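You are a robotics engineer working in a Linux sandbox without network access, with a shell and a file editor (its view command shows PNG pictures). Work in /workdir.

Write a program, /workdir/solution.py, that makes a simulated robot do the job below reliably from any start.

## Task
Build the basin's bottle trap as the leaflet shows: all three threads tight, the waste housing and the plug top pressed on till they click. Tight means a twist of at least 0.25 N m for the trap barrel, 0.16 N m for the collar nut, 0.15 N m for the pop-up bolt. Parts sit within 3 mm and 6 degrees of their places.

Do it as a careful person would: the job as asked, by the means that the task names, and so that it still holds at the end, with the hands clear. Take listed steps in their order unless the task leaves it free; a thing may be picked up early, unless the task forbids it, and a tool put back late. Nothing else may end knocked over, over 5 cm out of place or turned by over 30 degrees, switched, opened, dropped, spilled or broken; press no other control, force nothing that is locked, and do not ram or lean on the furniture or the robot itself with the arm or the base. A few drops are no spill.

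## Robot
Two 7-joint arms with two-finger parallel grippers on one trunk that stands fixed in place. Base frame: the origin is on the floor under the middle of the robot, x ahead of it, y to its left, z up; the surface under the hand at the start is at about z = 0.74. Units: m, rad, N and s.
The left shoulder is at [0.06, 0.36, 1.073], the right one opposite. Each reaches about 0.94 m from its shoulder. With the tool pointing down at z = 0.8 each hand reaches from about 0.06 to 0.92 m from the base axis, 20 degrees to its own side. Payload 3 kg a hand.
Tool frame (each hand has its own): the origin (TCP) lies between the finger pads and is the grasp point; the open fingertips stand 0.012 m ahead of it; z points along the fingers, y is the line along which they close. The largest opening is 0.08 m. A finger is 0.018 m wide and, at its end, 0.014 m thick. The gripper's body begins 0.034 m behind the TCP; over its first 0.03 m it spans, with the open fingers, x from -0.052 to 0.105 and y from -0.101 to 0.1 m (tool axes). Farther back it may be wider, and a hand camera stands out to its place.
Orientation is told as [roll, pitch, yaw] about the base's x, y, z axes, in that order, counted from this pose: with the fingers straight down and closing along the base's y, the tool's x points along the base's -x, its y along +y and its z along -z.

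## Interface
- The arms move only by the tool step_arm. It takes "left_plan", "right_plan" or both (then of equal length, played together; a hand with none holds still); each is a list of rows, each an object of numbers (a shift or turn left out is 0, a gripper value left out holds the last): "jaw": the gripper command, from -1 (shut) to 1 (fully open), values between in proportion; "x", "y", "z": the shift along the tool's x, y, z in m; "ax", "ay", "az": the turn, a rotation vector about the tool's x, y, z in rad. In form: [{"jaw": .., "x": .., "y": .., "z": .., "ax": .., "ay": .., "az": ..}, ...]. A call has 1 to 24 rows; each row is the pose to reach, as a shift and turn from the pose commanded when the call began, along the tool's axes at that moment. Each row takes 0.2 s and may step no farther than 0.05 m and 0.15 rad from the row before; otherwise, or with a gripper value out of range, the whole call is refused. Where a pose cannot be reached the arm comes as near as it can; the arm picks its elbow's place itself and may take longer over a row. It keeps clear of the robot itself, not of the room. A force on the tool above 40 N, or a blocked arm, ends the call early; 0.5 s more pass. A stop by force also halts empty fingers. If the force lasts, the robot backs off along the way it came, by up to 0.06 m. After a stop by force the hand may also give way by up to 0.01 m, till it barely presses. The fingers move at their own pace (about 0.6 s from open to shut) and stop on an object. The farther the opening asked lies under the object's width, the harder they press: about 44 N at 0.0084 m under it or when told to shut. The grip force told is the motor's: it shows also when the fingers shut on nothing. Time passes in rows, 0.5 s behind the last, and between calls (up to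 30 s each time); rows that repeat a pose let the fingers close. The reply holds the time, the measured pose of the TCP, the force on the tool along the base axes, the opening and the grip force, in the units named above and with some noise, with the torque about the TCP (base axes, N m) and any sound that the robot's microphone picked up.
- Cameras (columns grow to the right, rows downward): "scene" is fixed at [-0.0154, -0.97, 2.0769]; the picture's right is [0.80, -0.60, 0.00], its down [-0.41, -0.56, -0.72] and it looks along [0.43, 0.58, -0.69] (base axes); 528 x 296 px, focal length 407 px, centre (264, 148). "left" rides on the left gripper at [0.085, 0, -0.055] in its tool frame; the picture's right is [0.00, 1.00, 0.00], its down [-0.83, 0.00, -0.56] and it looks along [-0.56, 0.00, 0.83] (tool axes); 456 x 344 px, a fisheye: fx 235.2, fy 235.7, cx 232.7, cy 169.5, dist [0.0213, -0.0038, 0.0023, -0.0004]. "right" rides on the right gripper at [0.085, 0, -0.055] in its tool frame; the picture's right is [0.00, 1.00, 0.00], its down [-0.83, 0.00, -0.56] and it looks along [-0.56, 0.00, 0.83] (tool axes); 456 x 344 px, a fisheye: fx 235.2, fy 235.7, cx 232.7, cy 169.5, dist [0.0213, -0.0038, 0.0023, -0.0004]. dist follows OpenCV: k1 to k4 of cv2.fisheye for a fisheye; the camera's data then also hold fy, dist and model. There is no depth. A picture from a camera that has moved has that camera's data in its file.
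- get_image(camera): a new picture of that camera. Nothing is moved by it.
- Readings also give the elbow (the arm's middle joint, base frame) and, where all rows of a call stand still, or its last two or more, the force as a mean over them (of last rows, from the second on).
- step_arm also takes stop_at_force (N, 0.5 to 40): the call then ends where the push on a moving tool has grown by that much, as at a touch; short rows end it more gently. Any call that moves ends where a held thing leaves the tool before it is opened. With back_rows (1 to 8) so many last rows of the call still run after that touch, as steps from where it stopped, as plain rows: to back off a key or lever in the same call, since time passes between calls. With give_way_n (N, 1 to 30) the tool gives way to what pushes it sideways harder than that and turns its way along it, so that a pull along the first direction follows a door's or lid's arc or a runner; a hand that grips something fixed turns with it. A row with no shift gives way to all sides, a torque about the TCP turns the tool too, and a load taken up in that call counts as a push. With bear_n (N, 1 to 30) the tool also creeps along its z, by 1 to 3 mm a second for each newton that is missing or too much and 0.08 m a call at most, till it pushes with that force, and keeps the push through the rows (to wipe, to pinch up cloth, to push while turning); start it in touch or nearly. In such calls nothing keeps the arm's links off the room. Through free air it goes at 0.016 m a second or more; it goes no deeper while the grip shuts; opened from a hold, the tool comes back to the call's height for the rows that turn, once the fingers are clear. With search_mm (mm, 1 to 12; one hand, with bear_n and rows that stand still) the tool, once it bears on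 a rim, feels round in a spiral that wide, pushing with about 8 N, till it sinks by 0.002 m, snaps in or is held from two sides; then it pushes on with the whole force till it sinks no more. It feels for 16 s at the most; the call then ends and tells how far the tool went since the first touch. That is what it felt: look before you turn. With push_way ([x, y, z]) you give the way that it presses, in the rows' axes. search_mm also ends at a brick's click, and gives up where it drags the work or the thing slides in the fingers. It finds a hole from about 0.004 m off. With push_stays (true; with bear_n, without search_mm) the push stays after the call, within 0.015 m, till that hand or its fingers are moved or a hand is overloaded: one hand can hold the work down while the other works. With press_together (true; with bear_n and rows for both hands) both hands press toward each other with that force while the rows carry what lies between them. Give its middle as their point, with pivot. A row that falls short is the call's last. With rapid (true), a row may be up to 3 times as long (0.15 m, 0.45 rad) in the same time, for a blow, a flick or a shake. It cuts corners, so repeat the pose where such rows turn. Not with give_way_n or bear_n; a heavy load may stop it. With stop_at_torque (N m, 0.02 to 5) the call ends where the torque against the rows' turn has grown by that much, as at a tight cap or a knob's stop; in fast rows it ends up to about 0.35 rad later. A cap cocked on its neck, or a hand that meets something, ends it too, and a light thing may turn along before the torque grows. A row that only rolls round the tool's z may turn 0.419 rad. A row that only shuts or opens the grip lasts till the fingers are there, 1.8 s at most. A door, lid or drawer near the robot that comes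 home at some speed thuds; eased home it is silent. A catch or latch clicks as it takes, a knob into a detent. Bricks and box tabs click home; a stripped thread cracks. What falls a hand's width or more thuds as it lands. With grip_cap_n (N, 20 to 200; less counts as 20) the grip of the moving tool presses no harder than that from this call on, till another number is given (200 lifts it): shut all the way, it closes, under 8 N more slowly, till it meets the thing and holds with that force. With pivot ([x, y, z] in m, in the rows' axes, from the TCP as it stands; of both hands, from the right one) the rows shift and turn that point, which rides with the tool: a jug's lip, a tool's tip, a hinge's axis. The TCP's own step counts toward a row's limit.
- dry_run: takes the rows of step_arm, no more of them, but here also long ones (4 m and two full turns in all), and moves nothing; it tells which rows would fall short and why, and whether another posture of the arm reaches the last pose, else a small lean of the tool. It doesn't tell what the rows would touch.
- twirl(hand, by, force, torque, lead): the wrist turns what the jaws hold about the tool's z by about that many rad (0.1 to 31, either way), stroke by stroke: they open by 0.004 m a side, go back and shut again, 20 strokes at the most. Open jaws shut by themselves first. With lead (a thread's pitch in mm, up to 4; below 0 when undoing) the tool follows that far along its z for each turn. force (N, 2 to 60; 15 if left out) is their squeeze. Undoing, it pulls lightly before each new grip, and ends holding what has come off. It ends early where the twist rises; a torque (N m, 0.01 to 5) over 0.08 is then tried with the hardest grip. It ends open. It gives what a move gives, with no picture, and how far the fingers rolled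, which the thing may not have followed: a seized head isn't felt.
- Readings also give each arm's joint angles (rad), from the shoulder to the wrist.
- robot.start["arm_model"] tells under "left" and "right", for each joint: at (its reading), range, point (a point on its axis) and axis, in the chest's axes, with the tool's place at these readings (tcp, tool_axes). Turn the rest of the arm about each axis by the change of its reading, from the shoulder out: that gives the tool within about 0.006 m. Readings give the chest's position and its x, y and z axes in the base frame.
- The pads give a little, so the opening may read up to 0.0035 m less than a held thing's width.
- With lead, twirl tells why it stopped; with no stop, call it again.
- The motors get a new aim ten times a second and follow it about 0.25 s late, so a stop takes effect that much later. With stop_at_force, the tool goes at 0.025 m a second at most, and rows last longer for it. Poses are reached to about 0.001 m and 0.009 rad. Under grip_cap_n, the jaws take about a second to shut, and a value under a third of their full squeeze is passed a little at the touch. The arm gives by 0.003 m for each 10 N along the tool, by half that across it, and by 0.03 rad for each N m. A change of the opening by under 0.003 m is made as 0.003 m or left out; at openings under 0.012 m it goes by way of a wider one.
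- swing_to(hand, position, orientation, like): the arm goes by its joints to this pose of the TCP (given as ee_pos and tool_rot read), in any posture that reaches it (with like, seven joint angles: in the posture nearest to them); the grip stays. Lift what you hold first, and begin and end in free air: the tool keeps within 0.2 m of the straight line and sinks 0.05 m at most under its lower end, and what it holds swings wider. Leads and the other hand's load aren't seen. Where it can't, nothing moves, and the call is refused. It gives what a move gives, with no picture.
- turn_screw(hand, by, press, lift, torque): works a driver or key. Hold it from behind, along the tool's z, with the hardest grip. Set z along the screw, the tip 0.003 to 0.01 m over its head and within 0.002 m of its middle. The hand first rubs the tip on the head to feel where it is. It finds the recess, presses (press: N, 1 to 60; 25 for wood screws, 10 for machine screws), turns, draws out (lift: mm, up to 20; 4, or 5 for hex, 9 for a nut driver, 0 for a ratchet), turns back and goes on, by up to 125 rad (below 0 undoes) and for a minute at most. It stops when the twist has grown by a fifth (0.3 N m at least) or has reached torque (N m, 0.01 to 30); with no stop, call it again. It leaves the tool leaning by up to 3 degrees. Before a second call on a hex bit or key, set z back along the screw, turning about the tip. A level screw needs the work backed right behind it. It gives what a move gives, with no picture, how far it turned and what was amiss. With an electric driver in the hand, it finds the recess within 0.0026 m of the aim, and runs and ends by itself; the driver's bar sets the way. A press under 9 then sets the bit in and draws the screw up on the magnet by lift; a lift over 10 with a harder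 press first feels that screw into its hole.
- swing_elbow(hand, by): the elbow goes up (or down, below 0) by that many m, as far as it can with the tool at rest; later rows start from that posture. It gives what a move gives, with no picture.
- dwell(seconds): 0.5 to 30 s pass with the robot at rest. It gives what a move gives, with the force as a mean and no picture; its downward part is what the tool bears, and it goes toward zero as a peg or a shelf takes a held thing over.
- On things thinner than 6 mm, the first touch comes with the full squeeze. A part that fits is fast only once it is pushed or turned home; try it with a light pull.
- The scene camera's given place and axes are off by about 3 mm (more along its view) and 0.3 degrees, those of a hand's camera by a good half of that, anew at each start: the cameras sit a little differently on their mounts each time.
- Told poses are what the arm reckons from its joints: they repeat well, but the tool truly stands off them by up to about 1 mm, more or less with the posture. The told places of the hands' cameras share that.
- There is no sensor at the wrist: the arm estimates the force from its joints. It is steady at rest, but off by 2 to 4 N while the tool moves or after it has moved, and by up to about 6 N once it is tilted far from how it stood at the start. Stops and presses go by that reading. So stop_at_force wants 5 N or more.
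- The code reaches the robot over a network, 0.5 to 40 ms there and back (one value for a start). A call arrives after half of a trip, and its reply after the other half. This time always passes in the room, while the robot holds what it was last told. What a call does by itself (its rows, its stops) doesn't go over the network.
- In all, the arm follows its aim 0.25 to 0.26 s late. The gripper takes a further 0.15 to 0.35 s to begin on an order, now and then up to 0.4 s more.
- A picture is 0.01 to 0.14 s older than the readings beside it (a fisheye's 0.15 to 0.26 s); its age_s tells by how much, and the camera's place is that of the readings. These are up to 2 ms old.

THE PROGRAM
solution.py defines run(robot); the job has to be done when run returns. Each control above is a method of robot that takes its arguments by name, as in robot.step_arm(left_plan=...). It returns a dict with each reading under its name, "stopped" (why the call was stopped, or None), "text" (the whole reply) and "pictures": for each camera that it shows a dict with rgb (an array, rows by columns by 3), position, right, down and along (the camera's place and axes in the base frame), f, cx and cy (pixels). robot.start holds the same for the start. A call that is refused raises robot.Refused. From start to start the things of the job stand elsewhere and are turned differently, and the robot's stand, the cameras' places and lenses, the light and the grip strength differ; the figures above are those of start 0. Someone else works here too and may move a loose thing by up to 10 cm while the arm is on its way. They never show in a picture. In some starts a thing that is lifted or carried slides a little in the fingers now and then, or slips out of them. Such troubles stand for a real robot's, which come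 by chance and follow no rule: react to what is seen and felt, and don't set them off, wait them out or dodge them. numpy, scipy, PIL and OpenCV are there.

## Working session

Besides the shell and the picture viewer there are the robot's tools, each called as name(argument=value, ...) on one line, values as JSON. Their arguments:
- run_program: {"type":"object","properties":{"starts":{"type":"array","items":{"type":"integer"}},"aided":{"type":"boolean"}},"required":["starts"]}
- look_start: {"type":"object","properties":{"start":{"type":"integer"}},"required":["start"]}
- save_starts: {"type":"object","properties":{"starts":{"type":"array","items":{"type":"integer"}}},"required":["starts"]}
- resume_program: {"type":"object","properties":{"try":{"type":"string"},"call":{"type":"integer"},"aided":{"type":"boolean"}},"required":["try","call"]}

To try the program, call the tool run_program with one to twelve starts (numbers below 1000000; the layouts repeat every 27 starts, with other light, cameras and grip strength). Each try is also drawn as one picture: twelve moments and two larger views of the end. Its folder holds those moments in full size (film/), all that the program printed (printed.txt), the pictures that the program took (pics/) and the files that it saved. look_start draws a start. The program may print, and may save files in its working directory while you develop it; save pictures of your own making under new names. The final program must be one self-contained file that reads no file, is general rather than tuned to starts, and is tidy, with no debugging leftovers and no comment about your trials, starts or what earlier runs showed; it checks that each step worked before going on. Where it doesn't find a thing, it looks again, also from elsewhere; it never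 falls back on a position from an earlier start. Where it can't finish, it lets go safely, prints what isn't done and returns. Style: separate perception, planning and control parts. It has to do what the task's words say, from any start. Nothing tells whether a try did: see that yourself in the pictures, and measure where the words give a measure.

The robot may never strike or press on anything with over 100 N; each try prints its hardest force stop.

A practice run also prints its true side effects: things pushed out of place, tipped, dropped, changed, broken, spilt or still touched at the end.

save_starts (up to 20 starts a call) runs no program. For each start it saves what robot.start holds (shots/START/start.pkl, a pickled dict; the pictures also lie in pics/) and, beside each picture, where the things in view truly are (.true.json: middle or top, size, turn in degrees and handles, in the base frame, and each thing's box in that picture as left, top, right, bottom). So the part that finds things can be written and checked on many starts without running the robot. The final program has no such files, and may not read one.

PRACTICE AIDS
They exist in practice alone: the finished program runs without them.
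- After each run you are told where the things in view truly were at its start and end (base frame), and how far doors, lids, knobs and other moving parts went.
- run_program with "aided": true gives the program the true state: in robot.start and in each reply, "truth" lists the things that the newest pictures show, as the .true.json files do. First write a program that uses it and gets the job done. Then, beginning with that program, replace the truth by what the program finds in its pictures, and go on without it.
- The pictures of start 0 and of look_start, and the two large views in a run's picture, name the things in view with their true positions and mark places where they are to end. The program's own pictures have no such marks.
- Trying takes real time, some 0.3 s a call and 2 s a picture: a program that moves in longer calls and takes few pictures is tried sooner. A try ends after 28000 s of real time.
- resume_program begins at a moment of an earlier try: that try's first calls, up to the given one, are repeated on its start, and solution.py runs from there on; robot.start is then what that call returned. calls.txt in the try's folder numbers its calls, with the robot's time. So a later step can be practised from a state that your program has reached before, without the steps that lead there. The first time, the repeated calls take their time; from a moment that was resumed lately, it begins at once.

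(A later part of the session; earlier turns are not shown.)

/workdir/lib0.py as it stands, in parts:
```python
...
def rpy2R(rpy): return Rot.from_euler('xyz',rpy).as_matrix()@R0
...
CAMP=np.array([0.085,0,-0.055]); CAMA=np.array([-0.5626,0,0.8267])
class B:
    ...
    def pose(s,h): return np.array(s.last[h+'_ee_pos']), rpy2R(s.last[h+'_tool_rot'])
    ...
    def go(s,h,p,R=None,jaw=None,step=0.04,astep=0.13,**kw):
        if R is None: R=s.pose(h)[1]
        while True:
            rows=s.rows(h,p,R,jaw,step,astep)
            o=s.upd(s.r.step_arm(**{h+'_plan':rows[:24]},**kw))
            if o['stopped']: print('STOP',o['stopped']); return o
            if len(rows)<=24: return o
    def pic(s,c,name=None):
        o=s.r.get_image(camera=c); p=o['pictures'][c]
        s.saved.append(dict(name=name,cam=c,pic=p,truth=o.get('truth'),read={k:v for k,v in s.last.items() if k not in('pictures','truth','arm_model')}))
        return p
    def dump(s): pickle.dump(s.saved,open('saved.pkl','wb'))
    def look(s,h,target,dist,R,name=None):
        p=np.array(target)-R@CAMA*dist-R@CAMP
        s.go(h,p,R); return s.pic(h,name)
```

```bash
cd /workdir; ls -R runs/004_start0 | head -60; cat runs/004_start0/calls.txt | cut -c1-200; cat > view.py <<'E'
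import pickle,sys,cv2,numpy as np,glob
run=sys.argv[1]; out=sys.argv[2]; sc=float(sys.argv[3]); cols=int(sys.argv[4])
S=pickle.load(open(glob.glob(f'runs/{run}*/saved.pkl')[0],'rb'))
idx=[int(a) for a in sys.argv[5].split(',')] if len(sys.argv)>5 and sys.argv[5]!='all' else range(len(S))
crop=[int(a) for a in sys.argv[6].split(',')] if len(sys.argv)>6 else None
ims=[]
for i in idx:
    im=S[i]['pic']['rgb']
    if S[i]['cam']!='scene': im=im[::-1,::-1]
    if crop: im=im[crop[1]:crop[3],crop[0]:crop[2]]
    im=cv2.resize(np.ascontiguousarray(im),None,fx=sc,fy=sc,interpolation=cv2.INTER_CUBIC)
    cv2.putText(im,f"{i} {S[i]['name']}",(5,18),0,0.6,(255,0,0),2); ims.append(im)
H=max(i.shape[0] for i in ims);W=max(i.shape[1] for i in ims)
ims=[np.pad(i,((0,H-i.shape[0]),(0,W-i.shape[1]),(0,0))) for i in ims]
while len(ims)%cols: ims.append(np.zeros_like(ims[0]))
cv2.imwrite(out,np.vstack([np.hstack(ims[i:i+cols]) for i in range(0,len(ims),cols)])[:,:,::-1])
E
python3 view.py 004 tmp/a.png 3.5 1 0;  python3 view.py 004 tmp/b.png 1.5 3 3,2,1,6,5,4,9,8,7
```

```text
runs/004_start0:
calls.txt
film
film.png
pics
printed.txt
saved.pkl
solution.py

runs/004_start0/film:
00_0s.png
01_0s.png
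02_6s.png
03_6s.png
04_6s.png
05_11s.png
06_11s.png
07_15s.png
08_15s.png
09_15s.png
10_15s.png
11_15s.png

runs/004_start0/pics:
000_left.json
000_left.png
000_right.json
000_right.png
000_scene.json
000_scene.png
003_right.json
003_right.png
005_right.json
005_right.png
008_right.json
008_right.png
010_right.json
010_right.png
012_right.json
012_right.png
014_right.json
014_right.png
016_right.json
016_right.png
019_right.json
019_right.png
021_right.json
021_right.png
023_right.json
023_right.png
024_scene.json
024_scene.png
1 1.3 s step_arm
2 3.1 s step_arm
3 3.1 s get_image
4 4.8 s step_arm
5 4.8 s get_image
6 5.6 s step_arm
7 5.6 s get_image
8 6.3 s step_arm
9 6.3 s get_image
10 7.4 s step_arm
11 7.4 s get_image
12 8.6 s step_arm
13 8.6 s get_image
14 9.3 s step_arm
15 9.3 s get_image
16 10.8 s step_arm
17 10.8 s get_image
18 12.9 s step_arm
19 12.9 s get_image
20 14.9 s step_arm
21 14.9 s get_image
22 14.9 s get_image
```

View /workdir/tmp/a.png

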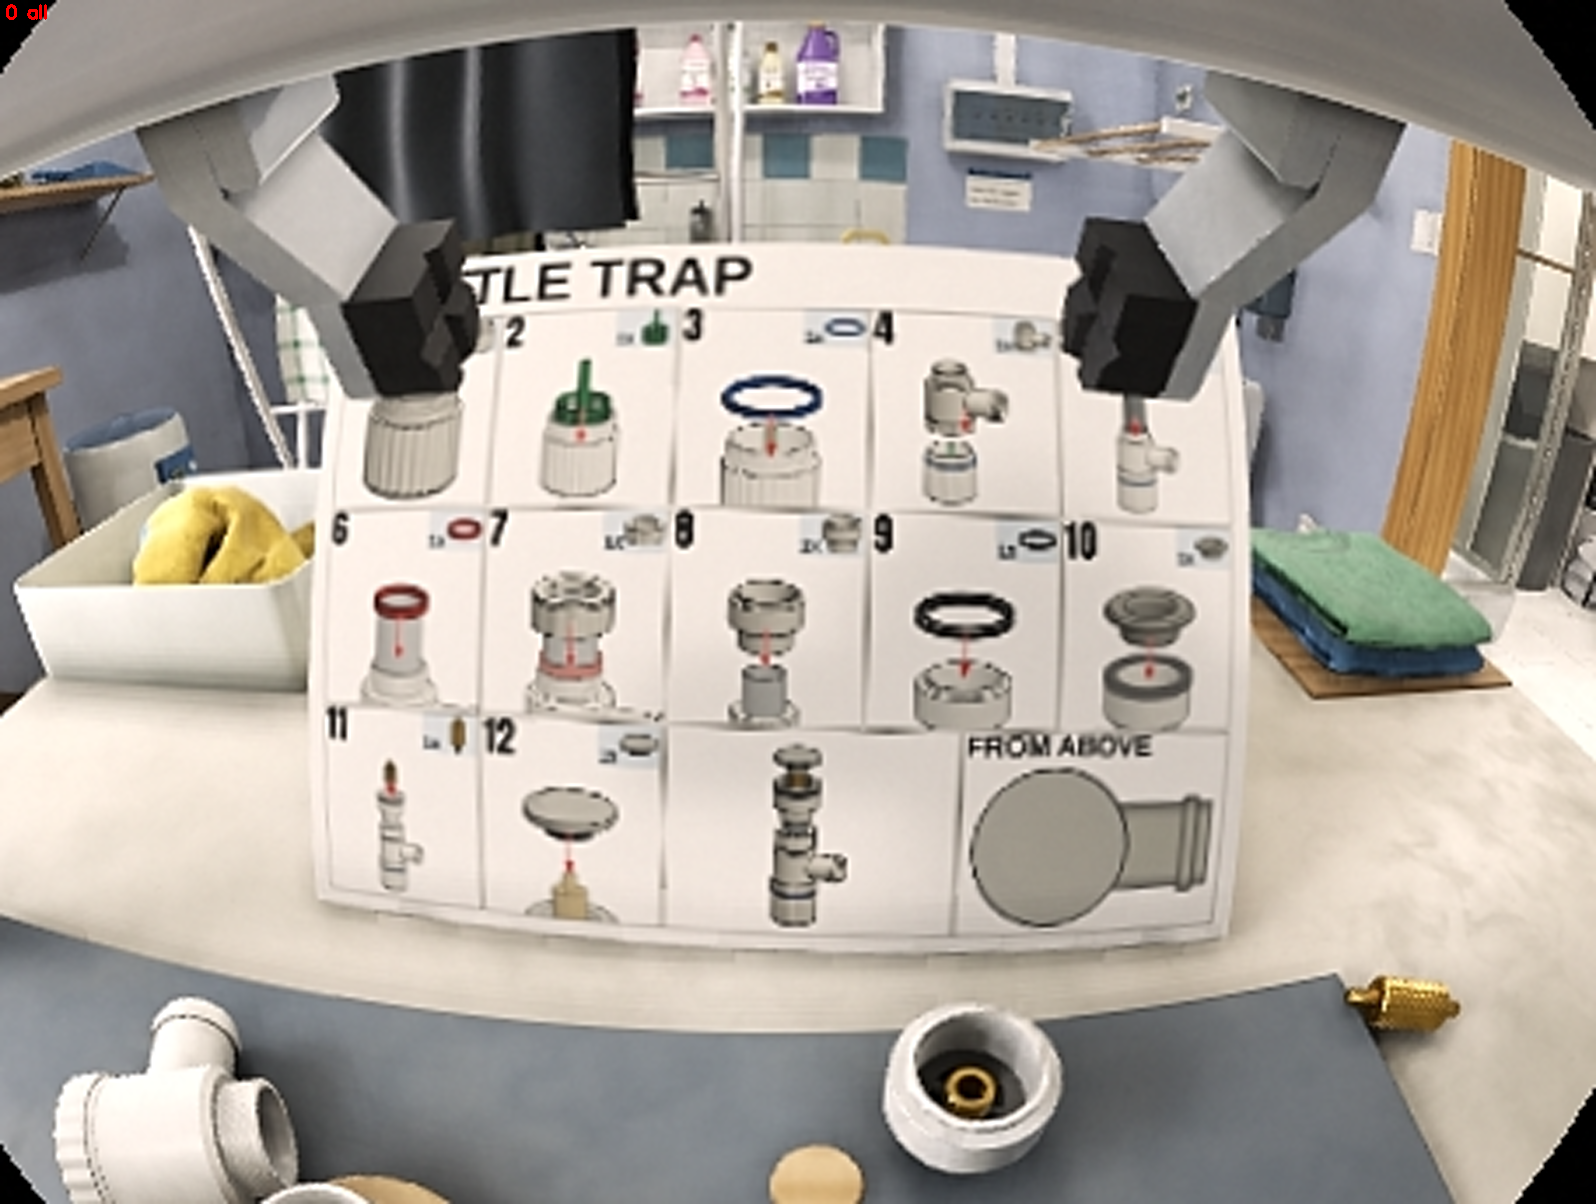

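View /workdir/tmp/b.png

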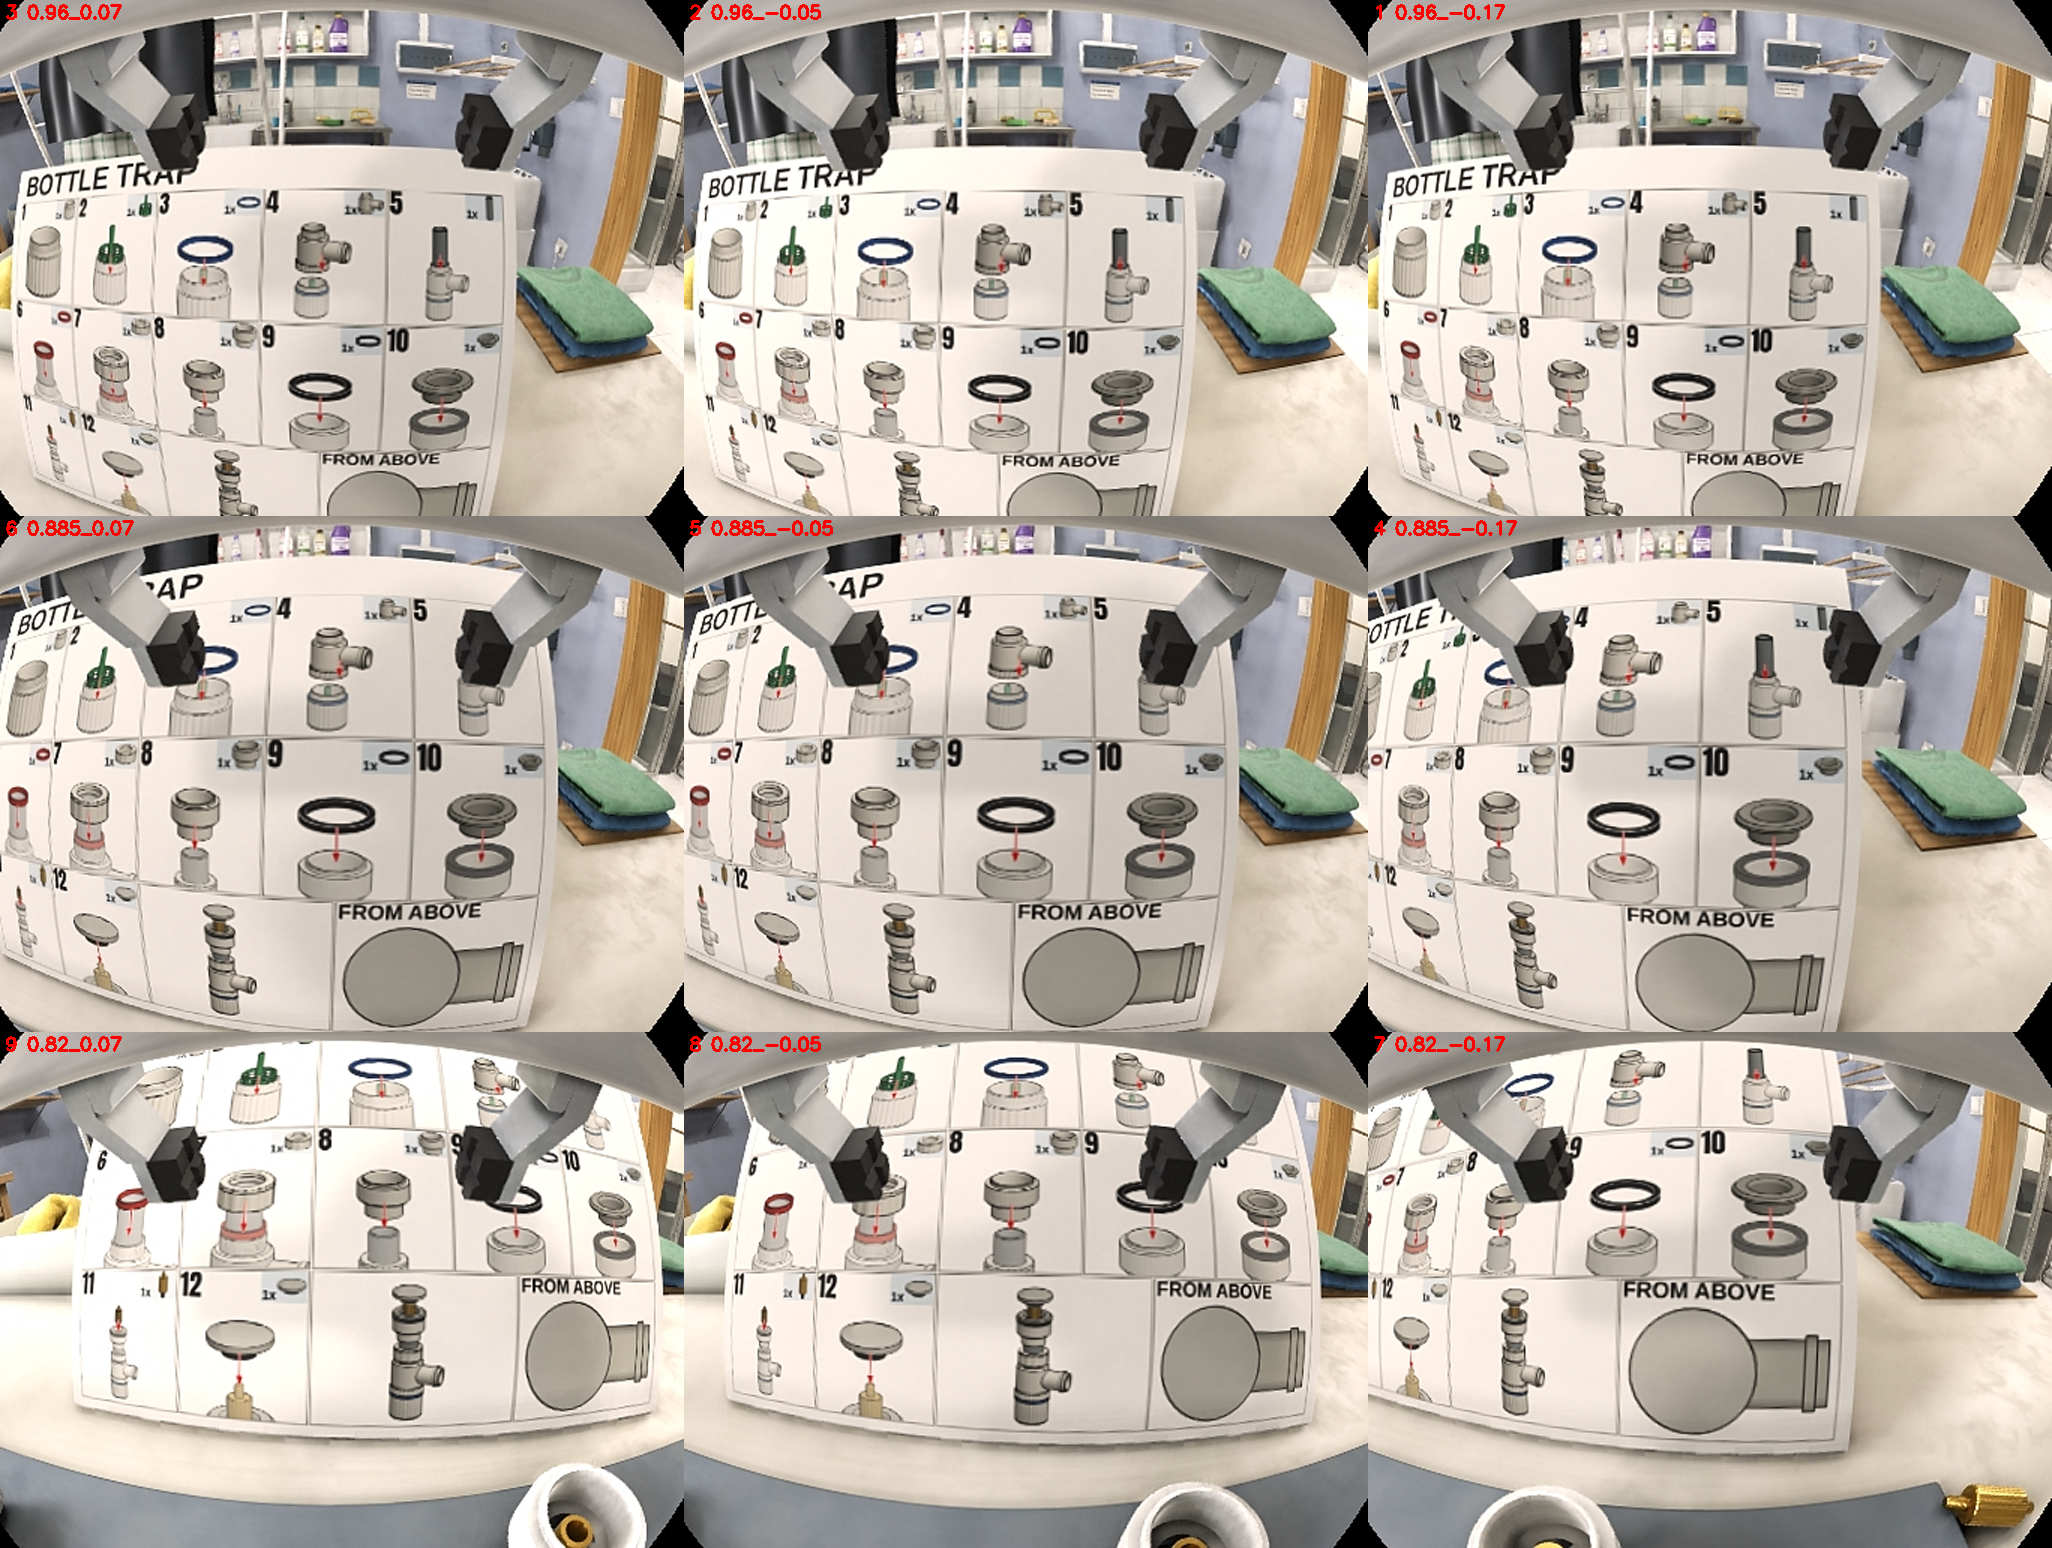

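```bash
cd /workdir; python3 -c "
import pickle
for s in pickle.load(open('runs/004_start0/saved.pkl','rb')):
    r=s['read']; print(s['name'],r['right_ee_pos'],r['right_tool_rot'],r['right_joint angles'])
print(pickle.load(open('runs/004_start0/saved.pkl','rb'))[3]['read']['text'])
"
cat > e2.py <<'E'
def run(robot):
    b=B(robot)
    T={t['name']:np.array(t['centre']) for t in robot.start['truth']}
    b.go('left',[0.55,0.45,1.05],rpy2R([0,0,0]))
    def views(h,n,c,yaws,pitch=0.0,d=0.15):
        for y in yaws:
            R=rpy2R([0,pitch,y])
            p=np.array(c)-R@CAMA*d-R@CAMP
            q=b.pose(h)[0]; 
            b.go(h,[q[0],q[1],max(q[2],0.9)]); b.go(h,[p[0],p[1],max(p[2],0.9)],R)
            b.look(h,c,d,R,n)
    for n in ['strainer flange','pop-up bolt','waste gasket','plug top','collar nut','waste housing']:
        views('right',n,T[n],[0],0.0,0.15)
        views('right',n,T[n],[0],-0.5,0.14)
    b.go('right',[0.55,-0.4,1.0],rpy2R([0,0,0]))
    for n in ['hair sieve','trap base','trap barrel','base seal','tube washer','dip tube']:
        views('left',n,T[n],[0],0.0,0.17)
        views('left',n,T[n],[0],-0.5,0.17)
    b.go('left',[0.6,0.3,1.0],rpy2R([0,0,0]))
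    b.dump()
E
cat lib0.py e2.py > solution.py
```

```text
all [0.7912, -0.049, 1.0158] [-0.002, -0.494, 0.0] [0.44, 0.627, -0.021, 1.457, -0.321, 0.628, 0.646]
0.96_-0.17 [0.9181, -0.1386, 1.0334] [0.002, -0.503, -0.002] [0.267, 1.162, 0.03, 0.487, -0.185, 1.011, 0.332]
0.96_-0.05 [0.9183, -0.1384, 1.0339] [0.002, -0.505, -0.002] [0.265, 1.148, 0.031, 0.513, -0.188, 0.998, 0.335]
0.96_0.07 [0.9177, -0.1353, 1.0333] [0.002, -0.505, -0.002] [0.271, 1.157, 0.03, 0.499, -0.187, 1.004, 0.339]
0.885_-0.17 [0.9215, -0.1699, 0.9657] [0.002, -0.506, 0.0] [0.215, 1.073, 0.031, 0.824, -0.195, 0.756, 0.333]
0.885_-0.05 [0.9208, -0.1278, 0.9637] [-0.002, -0.497, 0.002] [0.281, 1.262, 0.016, 0.48, -0.187, 0.929, 0.358]
0.885_0.07 [0.9199, -0.1246, 0.9635] [-0.002, -0.497, 0.0] [0.298, 1.25, -0.033, 0.503, -0.138, 0.916, 0.354]
0.82_-0.17 [0.8821, -0.1704, 0.8994] [-0.002, -0.501, 0.001] [0.319, 0.956, -0.122, 1.216, -0.066, 0.489, 0.323]
0.82_-0.05 [0.8819, -0.0511, 0.8988] [-0.002, -0.499, 0.001] [0.459, 1.168, -0.159, 0.826, -0.087, 0.698, 0.483]
0.82_0.07 [0.8801, -0.0173, 0.8981] [0.005, -0.501, -0.004] [0.475, 1.326, -0.161, 0.531, -0.082, 0.836, 0.515]
time_s: 6.3
left_ee_pos: [0.5499, 0.45, 1.0495]
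left_tool_rot: [0.002, 0.0, 0.0]
left_contact_force: [0.0, 0.9, -0.4]
left_wrist_torque: [-0.02, -0.12, -0.08]
left_width: 0.08
left_finger_force: 0.0
left_joint angles: [-0.093, -0.124, -0.087, 2.271, -0.014, 0.993, -0.171]
left_elbow: [0.1018, 0.371, 1.397]
right_ee_pos: [0.9177, -0.1353, 1.0333]
right_tool_rot: [0.002, -0.505, -0.002]
right_contact_force: [-0.1, 0.4, -0.3]
right_wrist_torque: [-0.05, -0.2, -0.2]
right_width: 0.08
right_finger_force: 0.0
right_joint angles: [0.271, 1.157, 0.03, 0.499, -0.187, 1.004, 0.339]
right_elbow: [0.37, -0.2721, 1.1252]
right hand out of reach, approached as far as the arm can: row 1 (row 1: the arm is stretched; short by 0.033 m and 0.0 rad)
right joints allow a turn about the tool's z of: [1.745, -4.014]
chest position: [-0.0, 0.0001, 1.0731]
chest axes: [[1.0, 0.0, 0.0], [0.0, 1.0, 0.0], [0.0, 0.0, 1.0]]
```

run_program(starts=[0], aided=true)

```text
start 0: the program ran to its end; ended at 90 s after 99 calls; force stops 0; side effects: none; picture: runs/005_start0/film.png
truly, at the start (base frame, m): hair sieve middle [0.623, 0.103, 0.777], turned -169.0 degrees; base seal middle [0.672, 0.205, 0.759], turned -90.0 degrees; dip tube middle [0.842, 0.393, 0.797], turned -134.0 degrees; tube washer middle [0.708, 0.365, 0.751], turned 75.0 degrees; waste gasket middle [0.672, -0.155, 0.76], turned -90.0 degrees; strainer flange middle [0.652, -0.299, 0.757], turned 88.0 degrees; trap barrel middle [0.788, 0.154, 0.772], turned 26.0 degrees; collar nut middle [0.64, -0.006, 0.758], turned -40.0 degrees; waste housing middle [0.824, -0.115, 0.769], turned -34.0 degrees; pop-up bolt middle [0.84, -0.322, 0.751], turned 157.0 degrees; plug top middle [0.733, -0.058, 0.758], turned -174.0 degrees; trap base middle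 [0.74, 0.07, 0.776], turned -90.0 degrees; grey draining board middle [0.74, 0.07, 0.755], turned -90.0 degrees; bottle trap leaflet middle [1.007, -0.049, 0.873], turned -93.0 degrees
truly, at the end (base frame, m): hair sieve middle [0.623, 0.103, 0.777], turned -169.0 degrees; base seal middle [0.672, 0.205, 0.759], turned -90.0 degrees; dip tube middle [0.842, 0.393, 0.797], turned -134.0 degrees; tube washer middle [0.731, 0.336, 0.751], turned 74.0 degrees; waste gasket middle [0.672, -0.155, 0.76], turned -90.0 degrees; strainer flange middle [0.652, -0.299, 0.757], turned 88.0 degrees; trap barrel middle [0.788, 0.154, 0.772], turned 26.0 degrees; collar nut middle [0.64, -0.006, 0.758], turned -40.0 degrees; waste housing middle [0.824, -0.115, 0.769], turned -34.0 degrees; pop-up bolt middle [0.84, -0.322, 0.751], turned 157.0 degrees; plug top middle [0.733, -0.058, 0.758], turned -174.0 degrees; trap base middle [0.74, 0.07, 0.776], turned -90.0 degrees; grey draining board middle [0.74, 0.07, 0.755], turned -90.0 degrees
```

```bash
cd /workdir; python3 view.py 005 tmp/a.png 2.5 4 0,1,2,3,4,5,6,7,8,9,10,11 123,80,323,270;  python3 view.py 005 tmp/b.png 2.5 4 12,13,14,15,16,17,18,19,20,21,22,23 123,80,323,270
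```

```text
(no output)
```

View /workdir/tmp/a.png

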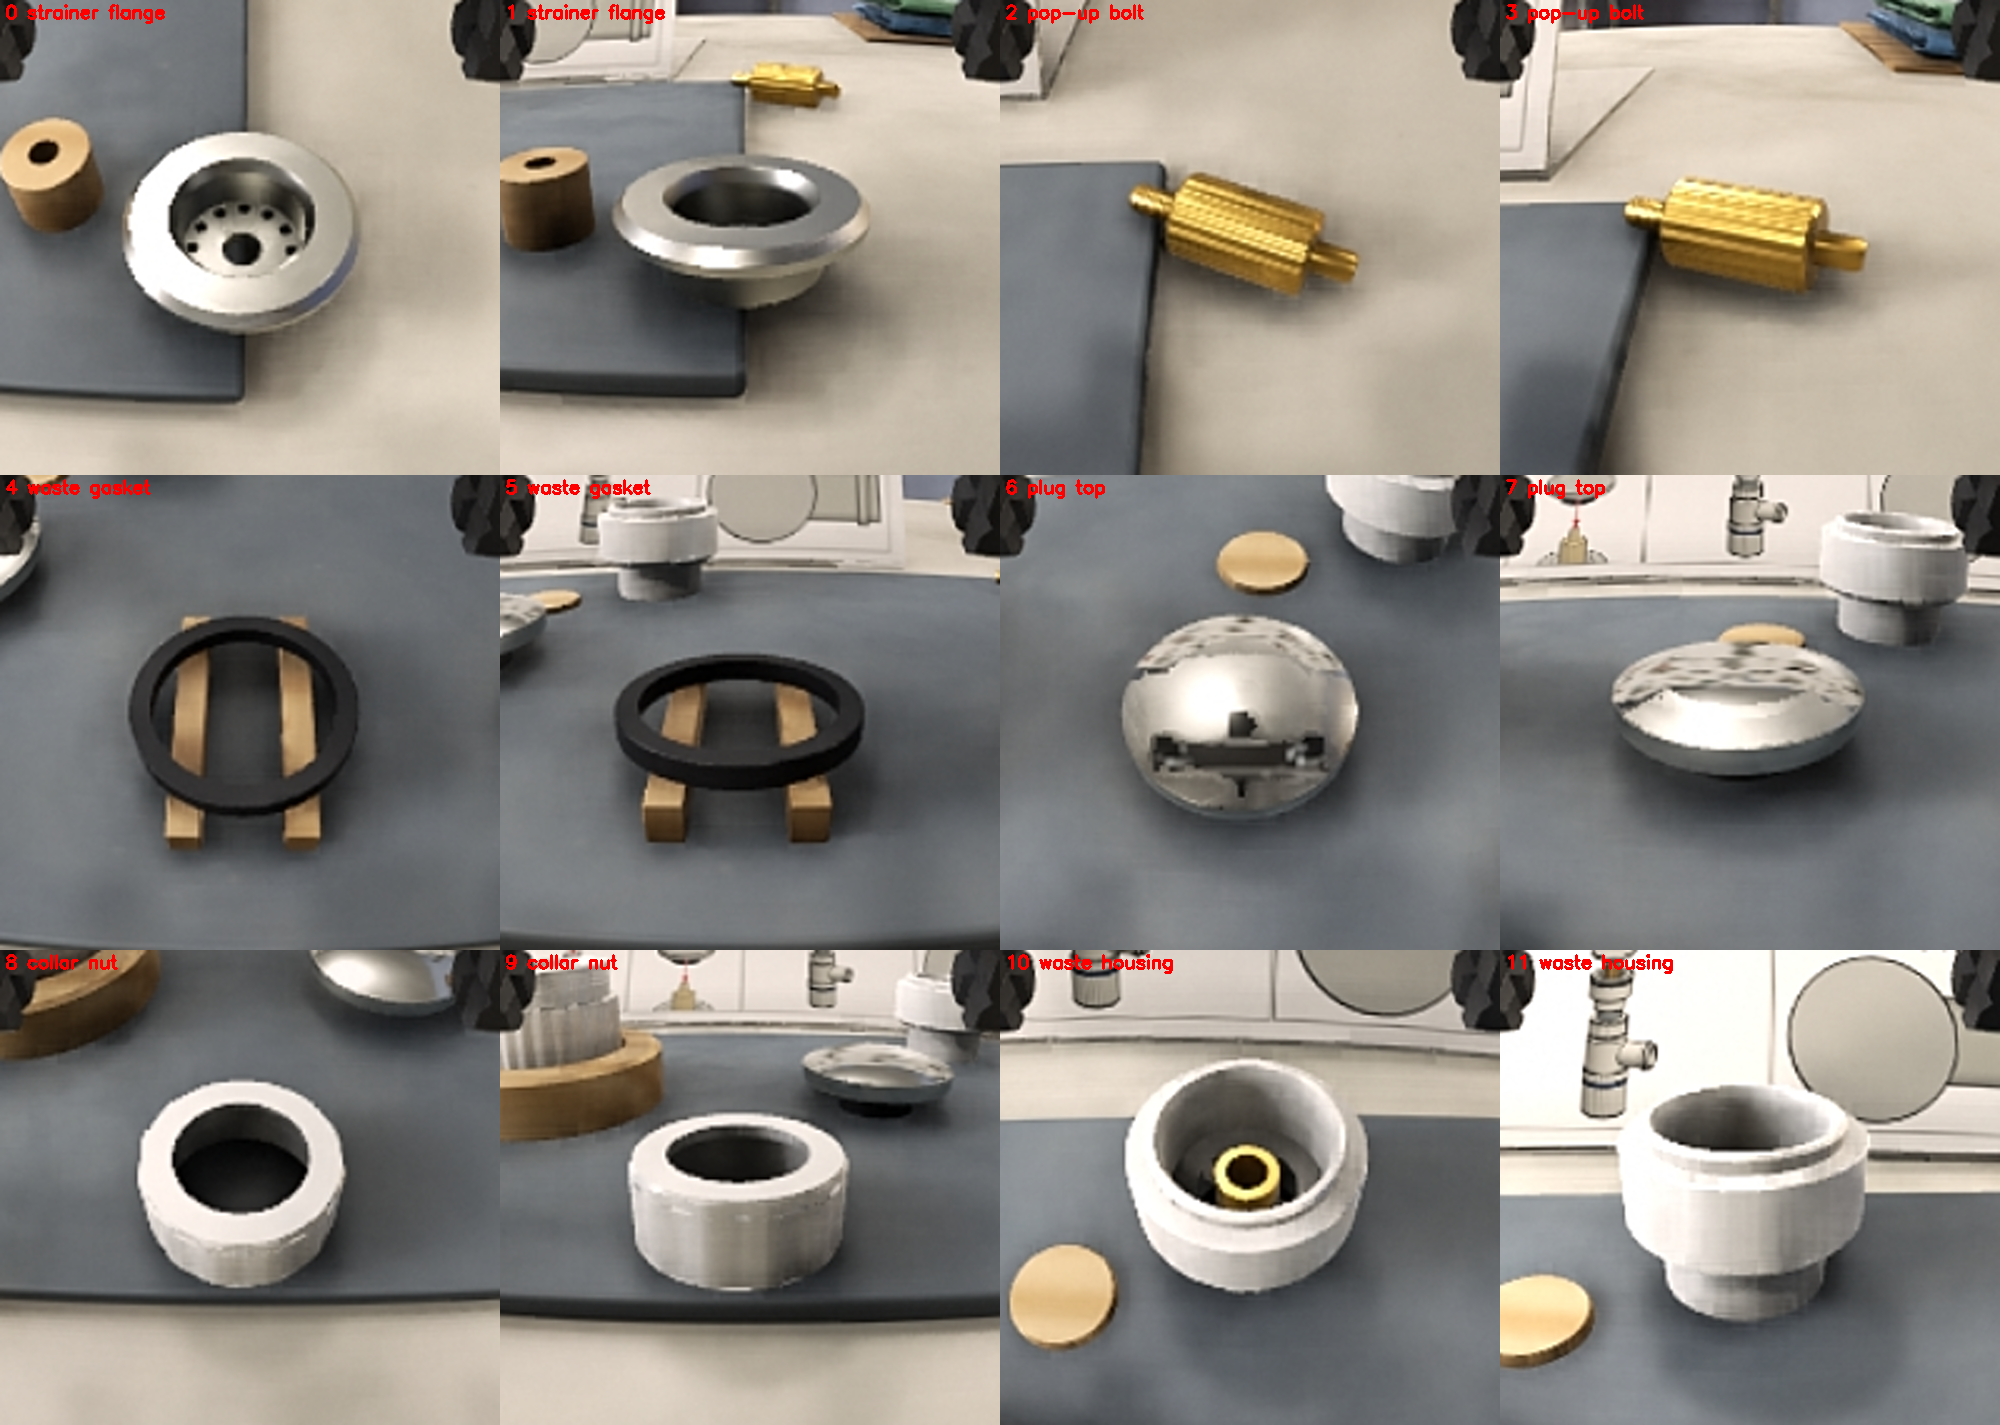

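View /workdir/tmp/b.png

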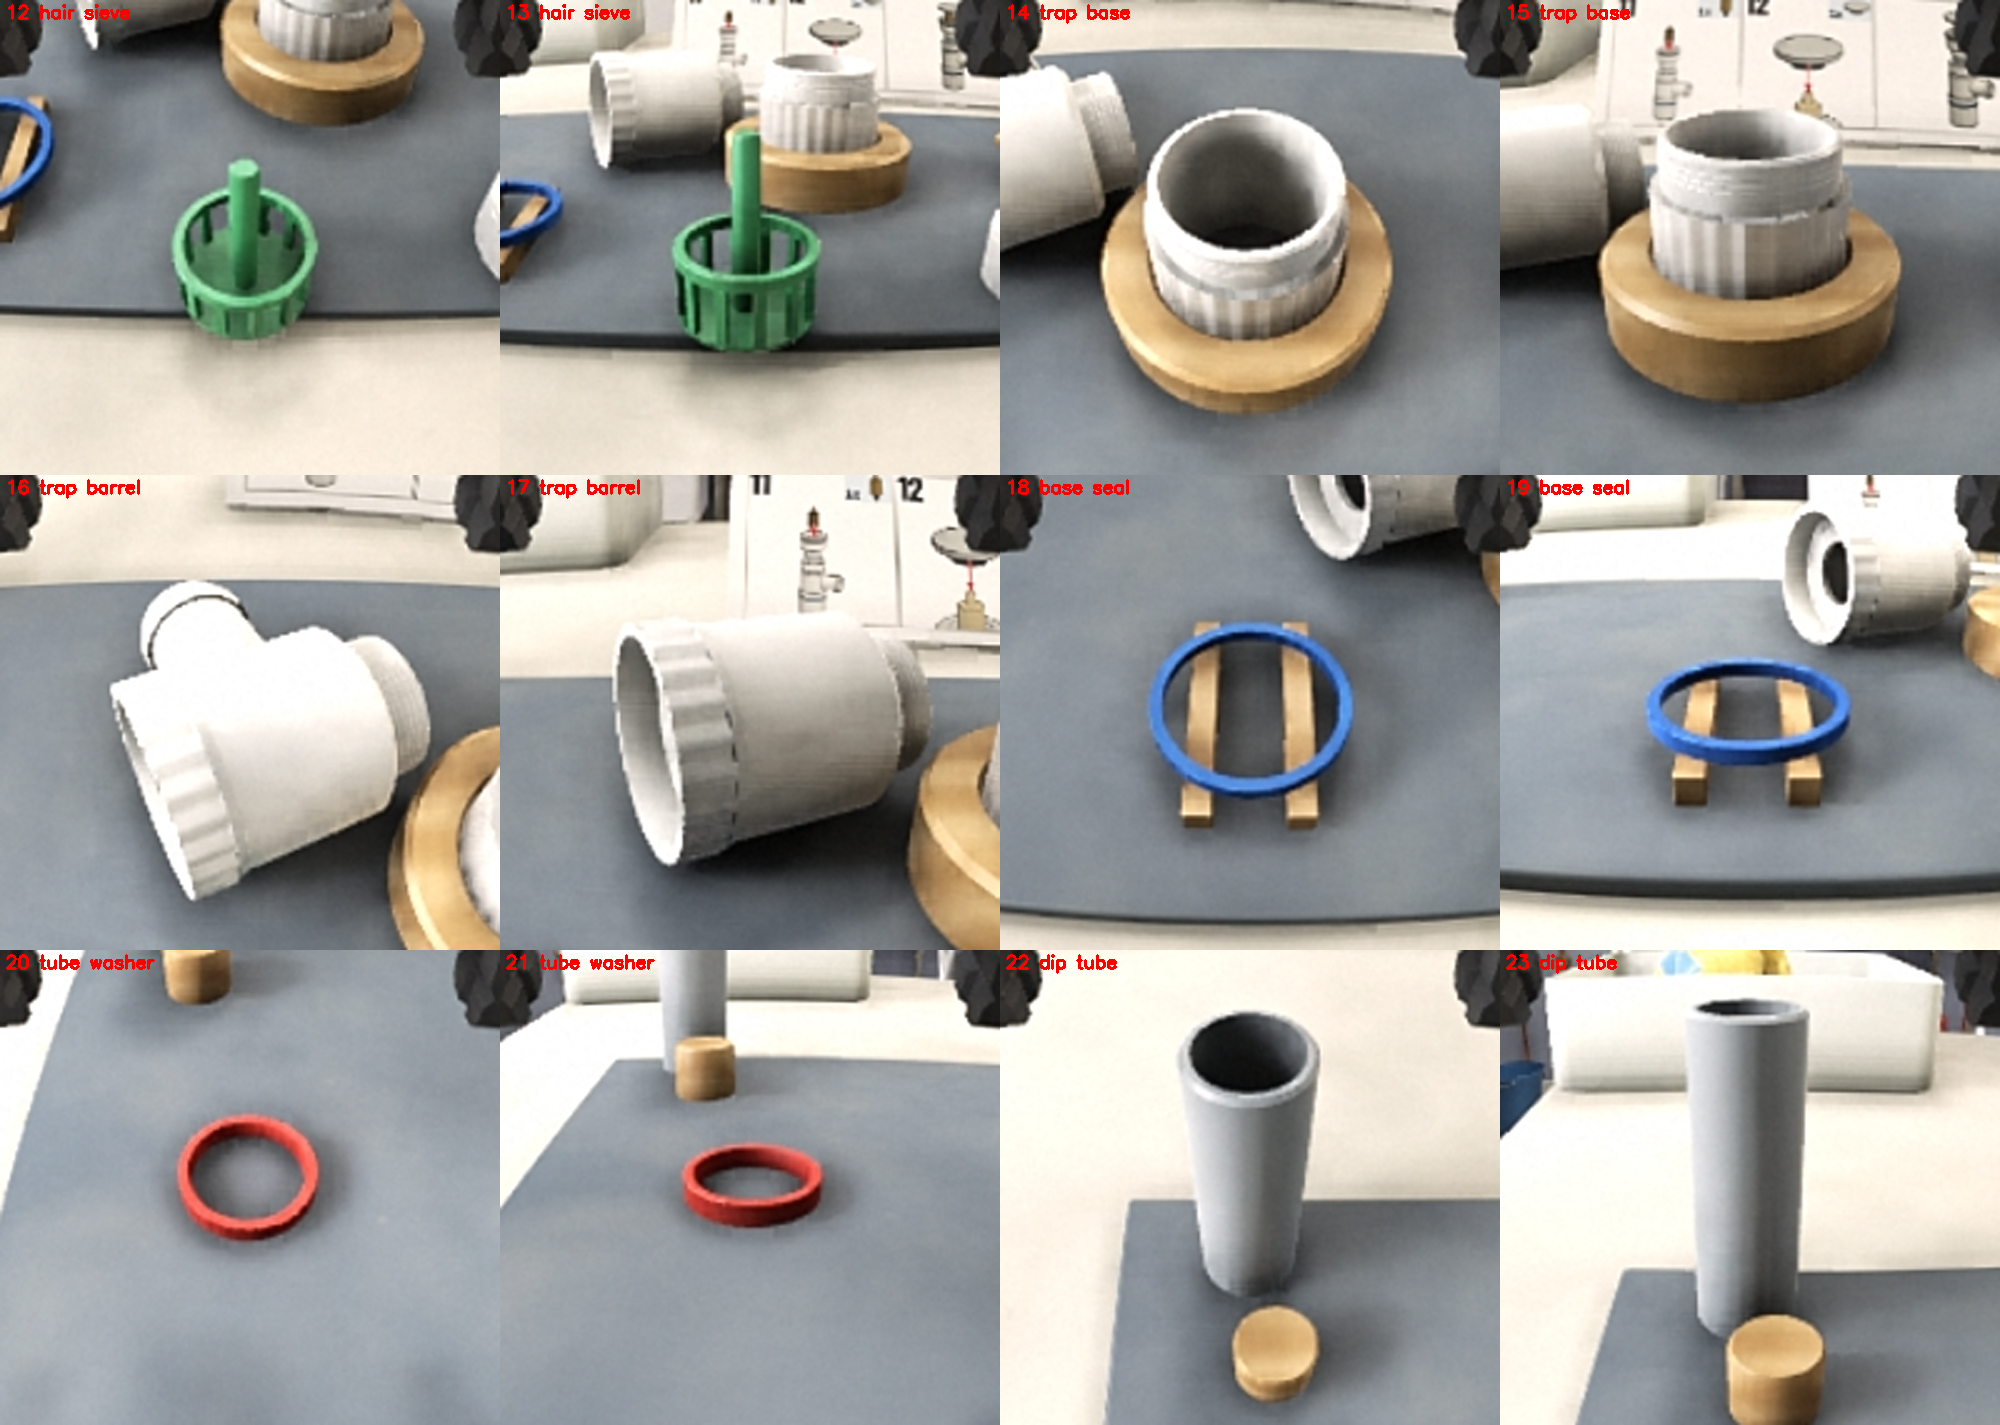

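```bash
cd /workdir; cat >> lib0.py <<'E'
def Rzx(z,xh):
    z=np.array(z,float); z/=np.linalg.norm(z); x=np.array(xh,float); x-=z*(x@z); x/=np.linalg.norm(x)
    return np.stack([x,np.cross(z,x),z],1)
def Rcam(along,up):
    # tool orientation whose camera looks along `along`, the fingers standing toward `up` in the picture
    a=np.array(along,float); a/=np.linalg.norm(a); d=np.array(up,float); d-=a*(d@a); d/=np.linalg.norm(d)
    Ct=np.array([[0,1,0],[-0.8267,0,-0.5626],[-0.5626,0,0.8267]])
    return np.stack([np.cross(d,a),d,a],1)@Ct
E
cat > e3.py <<'E'
def run(robot):
    b=B(robot)
    b.go('right',[0.5,-0.3,1.1],rpy2R([0,0,0]))
    P=np.array([0.58,0.02,0.98])
    b.go('left',P+[0,0.1,0.05],rpy2R([-1.2,0,0]))
    b.go('left',P,rpy2R([-np.pi/2,0,0]))
    print(b.o['text'])
    b.pic('left','own')
    for a,d in (([0,1,0],0.16),([0,1,-0.5],0.16),([0,1,-1],0.16),([0.5,0.8,-0.6],0.16)):
        b.look('right',P,d,Rcam(a,[0,0,1]),str(a)); print(b.o['text'].split('\n')[-5:-2])
    b.go('right',[0.5,-0.3,1.1])
    b.go('left',P,jaw=-1.0); b.go('left',P,jaw=-1.0); b.pic('left','shut'); print(b.o['text'])
    b.look('right',P,0.15,Rcam([0,1,0],[0,0,1]),'shut')
    b.look('right',P,0.15,Rcam([0.6,0.6,-0.2],[0,0,1]),'shut')
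    b.pic('scene')
    b.dump()
E
cat lib0.py e3.py > solution.py
```

```text
(no output)
```

run_program(starts=[0])

```text
start 0: the program ran to its end; ended at 22 s after 21 calls; force stops 0; side effects: none; picture: runs/006_start0/film.png
truly, at the start (base frame, m): hair sieve middle [0.623, 0.103, 0.777], turned -169.0 degrees; base seal middle [0.672, 0.205, 0.759], turned -90.0 degrees; dip tube middle [0.842, 0.393, 0.797], turned -134.0 degrees; tube washer middle [0.708, 0.365, 0.751], turned 75.0 degrees; waste gasket middle [0.672, -0.155, 0.76], turned -90.0 degrees; strainer flange middle [0.652, -0.299, 0.757], turned 88.0 degrees; trap barrel middle [0.788, 0.154, 0.772], turned 26.0 degrees; collar nut middle [0.64, -0.006, 0.758], turned -40.0 degrees; waste housing middle [0.824, -0.115, 0.769], turned -34.0 degrees; pop-up bolt middle [0.84, -0.322, 0.751], turned 157.0 degrees; plug top middle [0.733, -0.058, 0.758], turned -174.0 degrees; trap base middle [0.74, 0.07, 0.776], turned -90.0 degrees; grey draining board middle [0.74, 0.07, 0.755], turned -90.0 degrees; bottle trap leaflet middle [1.007, -0.049, 0.873], turned -93.0 degrees
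truly, at the end (base frame, m): hair sieve middle [0.623, 0.103, 0.777], turned -169.0 degrees; base seal middle [0.672, 0.205, 0.759], turned -90.0 degrees; dip tube middle [0.842, 0.393, 0.797], turned -134.0 degrees; waste gasket middle [0.672, -0.155, 0.76], turned -90.0 degrees; strainer flange middle [0.652, -0.299, 0.757], turned 88.0 degrees; trap barrel middle [0.788, 0.154, 0.772], turned 26.0 degrees; collar nut middle [0.64, -0.006, 0.758], turned -40.0 degrees; waste housing middle [0.824, -0.115, 0.769], turned -34.0 degrees; pop-up bolt middle [0.84, -0.322, 0.751], turned 157.0 degrees; plug top middle [0.733, -0.058, 0.758], turned -174.0 degrees; trap base middle [0.74, 0.07, 0.776], turned -90.0 degrees; grey draining board middle [0.74, 0.07, 0.755], turned -90.0 degrees
time_s: 5.5
left_ee_pos: [0.5798, 0.0197, 0.9802]
left_tool_rot: [-1.571, 0.003, 0.003]
left_contact_force: [1.9, 3.3, -6.7]
left_wrist_torque: [-0.41, -0.06, -0.21]
left_width: 0.08
left_finger_force: 0.0
left_joint angles: [0.047, 0.442, 0.248, 2.117, 1.745, 1.333, -1.007]
left_elbow: [0.2661, 0.3301, 1.325]
right_ee_pos: [0.4999, -0.3002, 1.1003]
right_tool_rot: [-0.001, -0.002, 0.002]
right_contact_force: [0.9, -0.7, -0.8]
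right_wrist_torque: [0.09, -0.05, -0.08]
right_width: 0.08
right_finger_force: 0.0
right_joint angles: [0.159, -0.337, -0.021, 2.353, -0.01, 1.124, 0.141]
right_elbow: [0.034, -0.3661, 1.399]
left joints allow a turn about the tool's z of: [2.618, -2.967]
chest position: [0.0001, 0.0001, 1.0731]
chest axes: [[1.0, -0.0001, -0.0001], [0.0001, 1.0, 0.0], [0.0001, 0.0, 1.0]]
['right_joint angles: [0.586, 0.176, -0.237, 2.136, 1.33, 0.967, -2.119]', 'right_elbow: [0.183, -0.302, 1.37]', "right joints allow a turn about the tool's z of: [4.189, -1.396]"]
['right_joint angles: [0.721, 0.155, -0.243, 2.023, 0.672, 0.838, -1.504]', 'right_elbow: [0.169, -0.2901, 1.373]', "right joints allow a turn about the tool's z of: [3.665, -2.094]"]
['right_joint angles: [0.815, 0.22, -0.262, 1.861, 0.255, 0.983, -1.143]', 'right_elbow: [0.176, -0.2679, 1.364]', "right joints allow a turn about the tool's z of: [3.316, -2.443]"]
['right_joint angles: [0.852, 0.068, -0.26, 2.168, 0.347, 0.557, -0.679]', 'right_elbow: [0.143, -0.2981, 1.383]', "right joints allow a turn about the tool's z of: [2.793, -2.967]"]
time_s: 17.4
left_ee_pos: [0.5799, 0.0203, 0.9806]
left_tool_rot: [-1.571, 0.003, 0.003]
left_contact_force: [0.7, 1.9, -4.0]
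left_wrist_torque: [-0.26, 0.0, 0.12]
left_width: 0.0
left_finger_force: 33.8
left_joint angles: [0.045, 0.44, 0.248, 2.117, 1.745, 1.332, -1.005]
left_elbow: [0.2659, 0.3299, 1.3251]
right_ee_pos: [0.5018, -0.3013, 1.0996]
right_tool_rot: [0.002, -0.407, 1.014]
right_contact_force: [1.4, 0.7, 0.9]
right_wrist_torque: [-0.16, 0.2, -0.11]
right_width: 0.08
right_finger_force: 0.0
right_joint angles: [0.599, -0.52, -0.529, 2.543, 0.093, 0.808, -0.974]
right_elbow: [0.0048, -0.448, 1.383]
left joints allow a turn about the tool's z of: [2.618, -2.967]
chest position: [-0.0, 0.0001, 1.0731]
chest axes: [[1.0, 0.0, 0.0], [0.0, 1.0, 0.0], [0.0, 0.0, 1.0]]
```

```bash
cd /workdir; python3 view.py 006 tmp/a.png 1.5 3 
```

```text
(no output)
```

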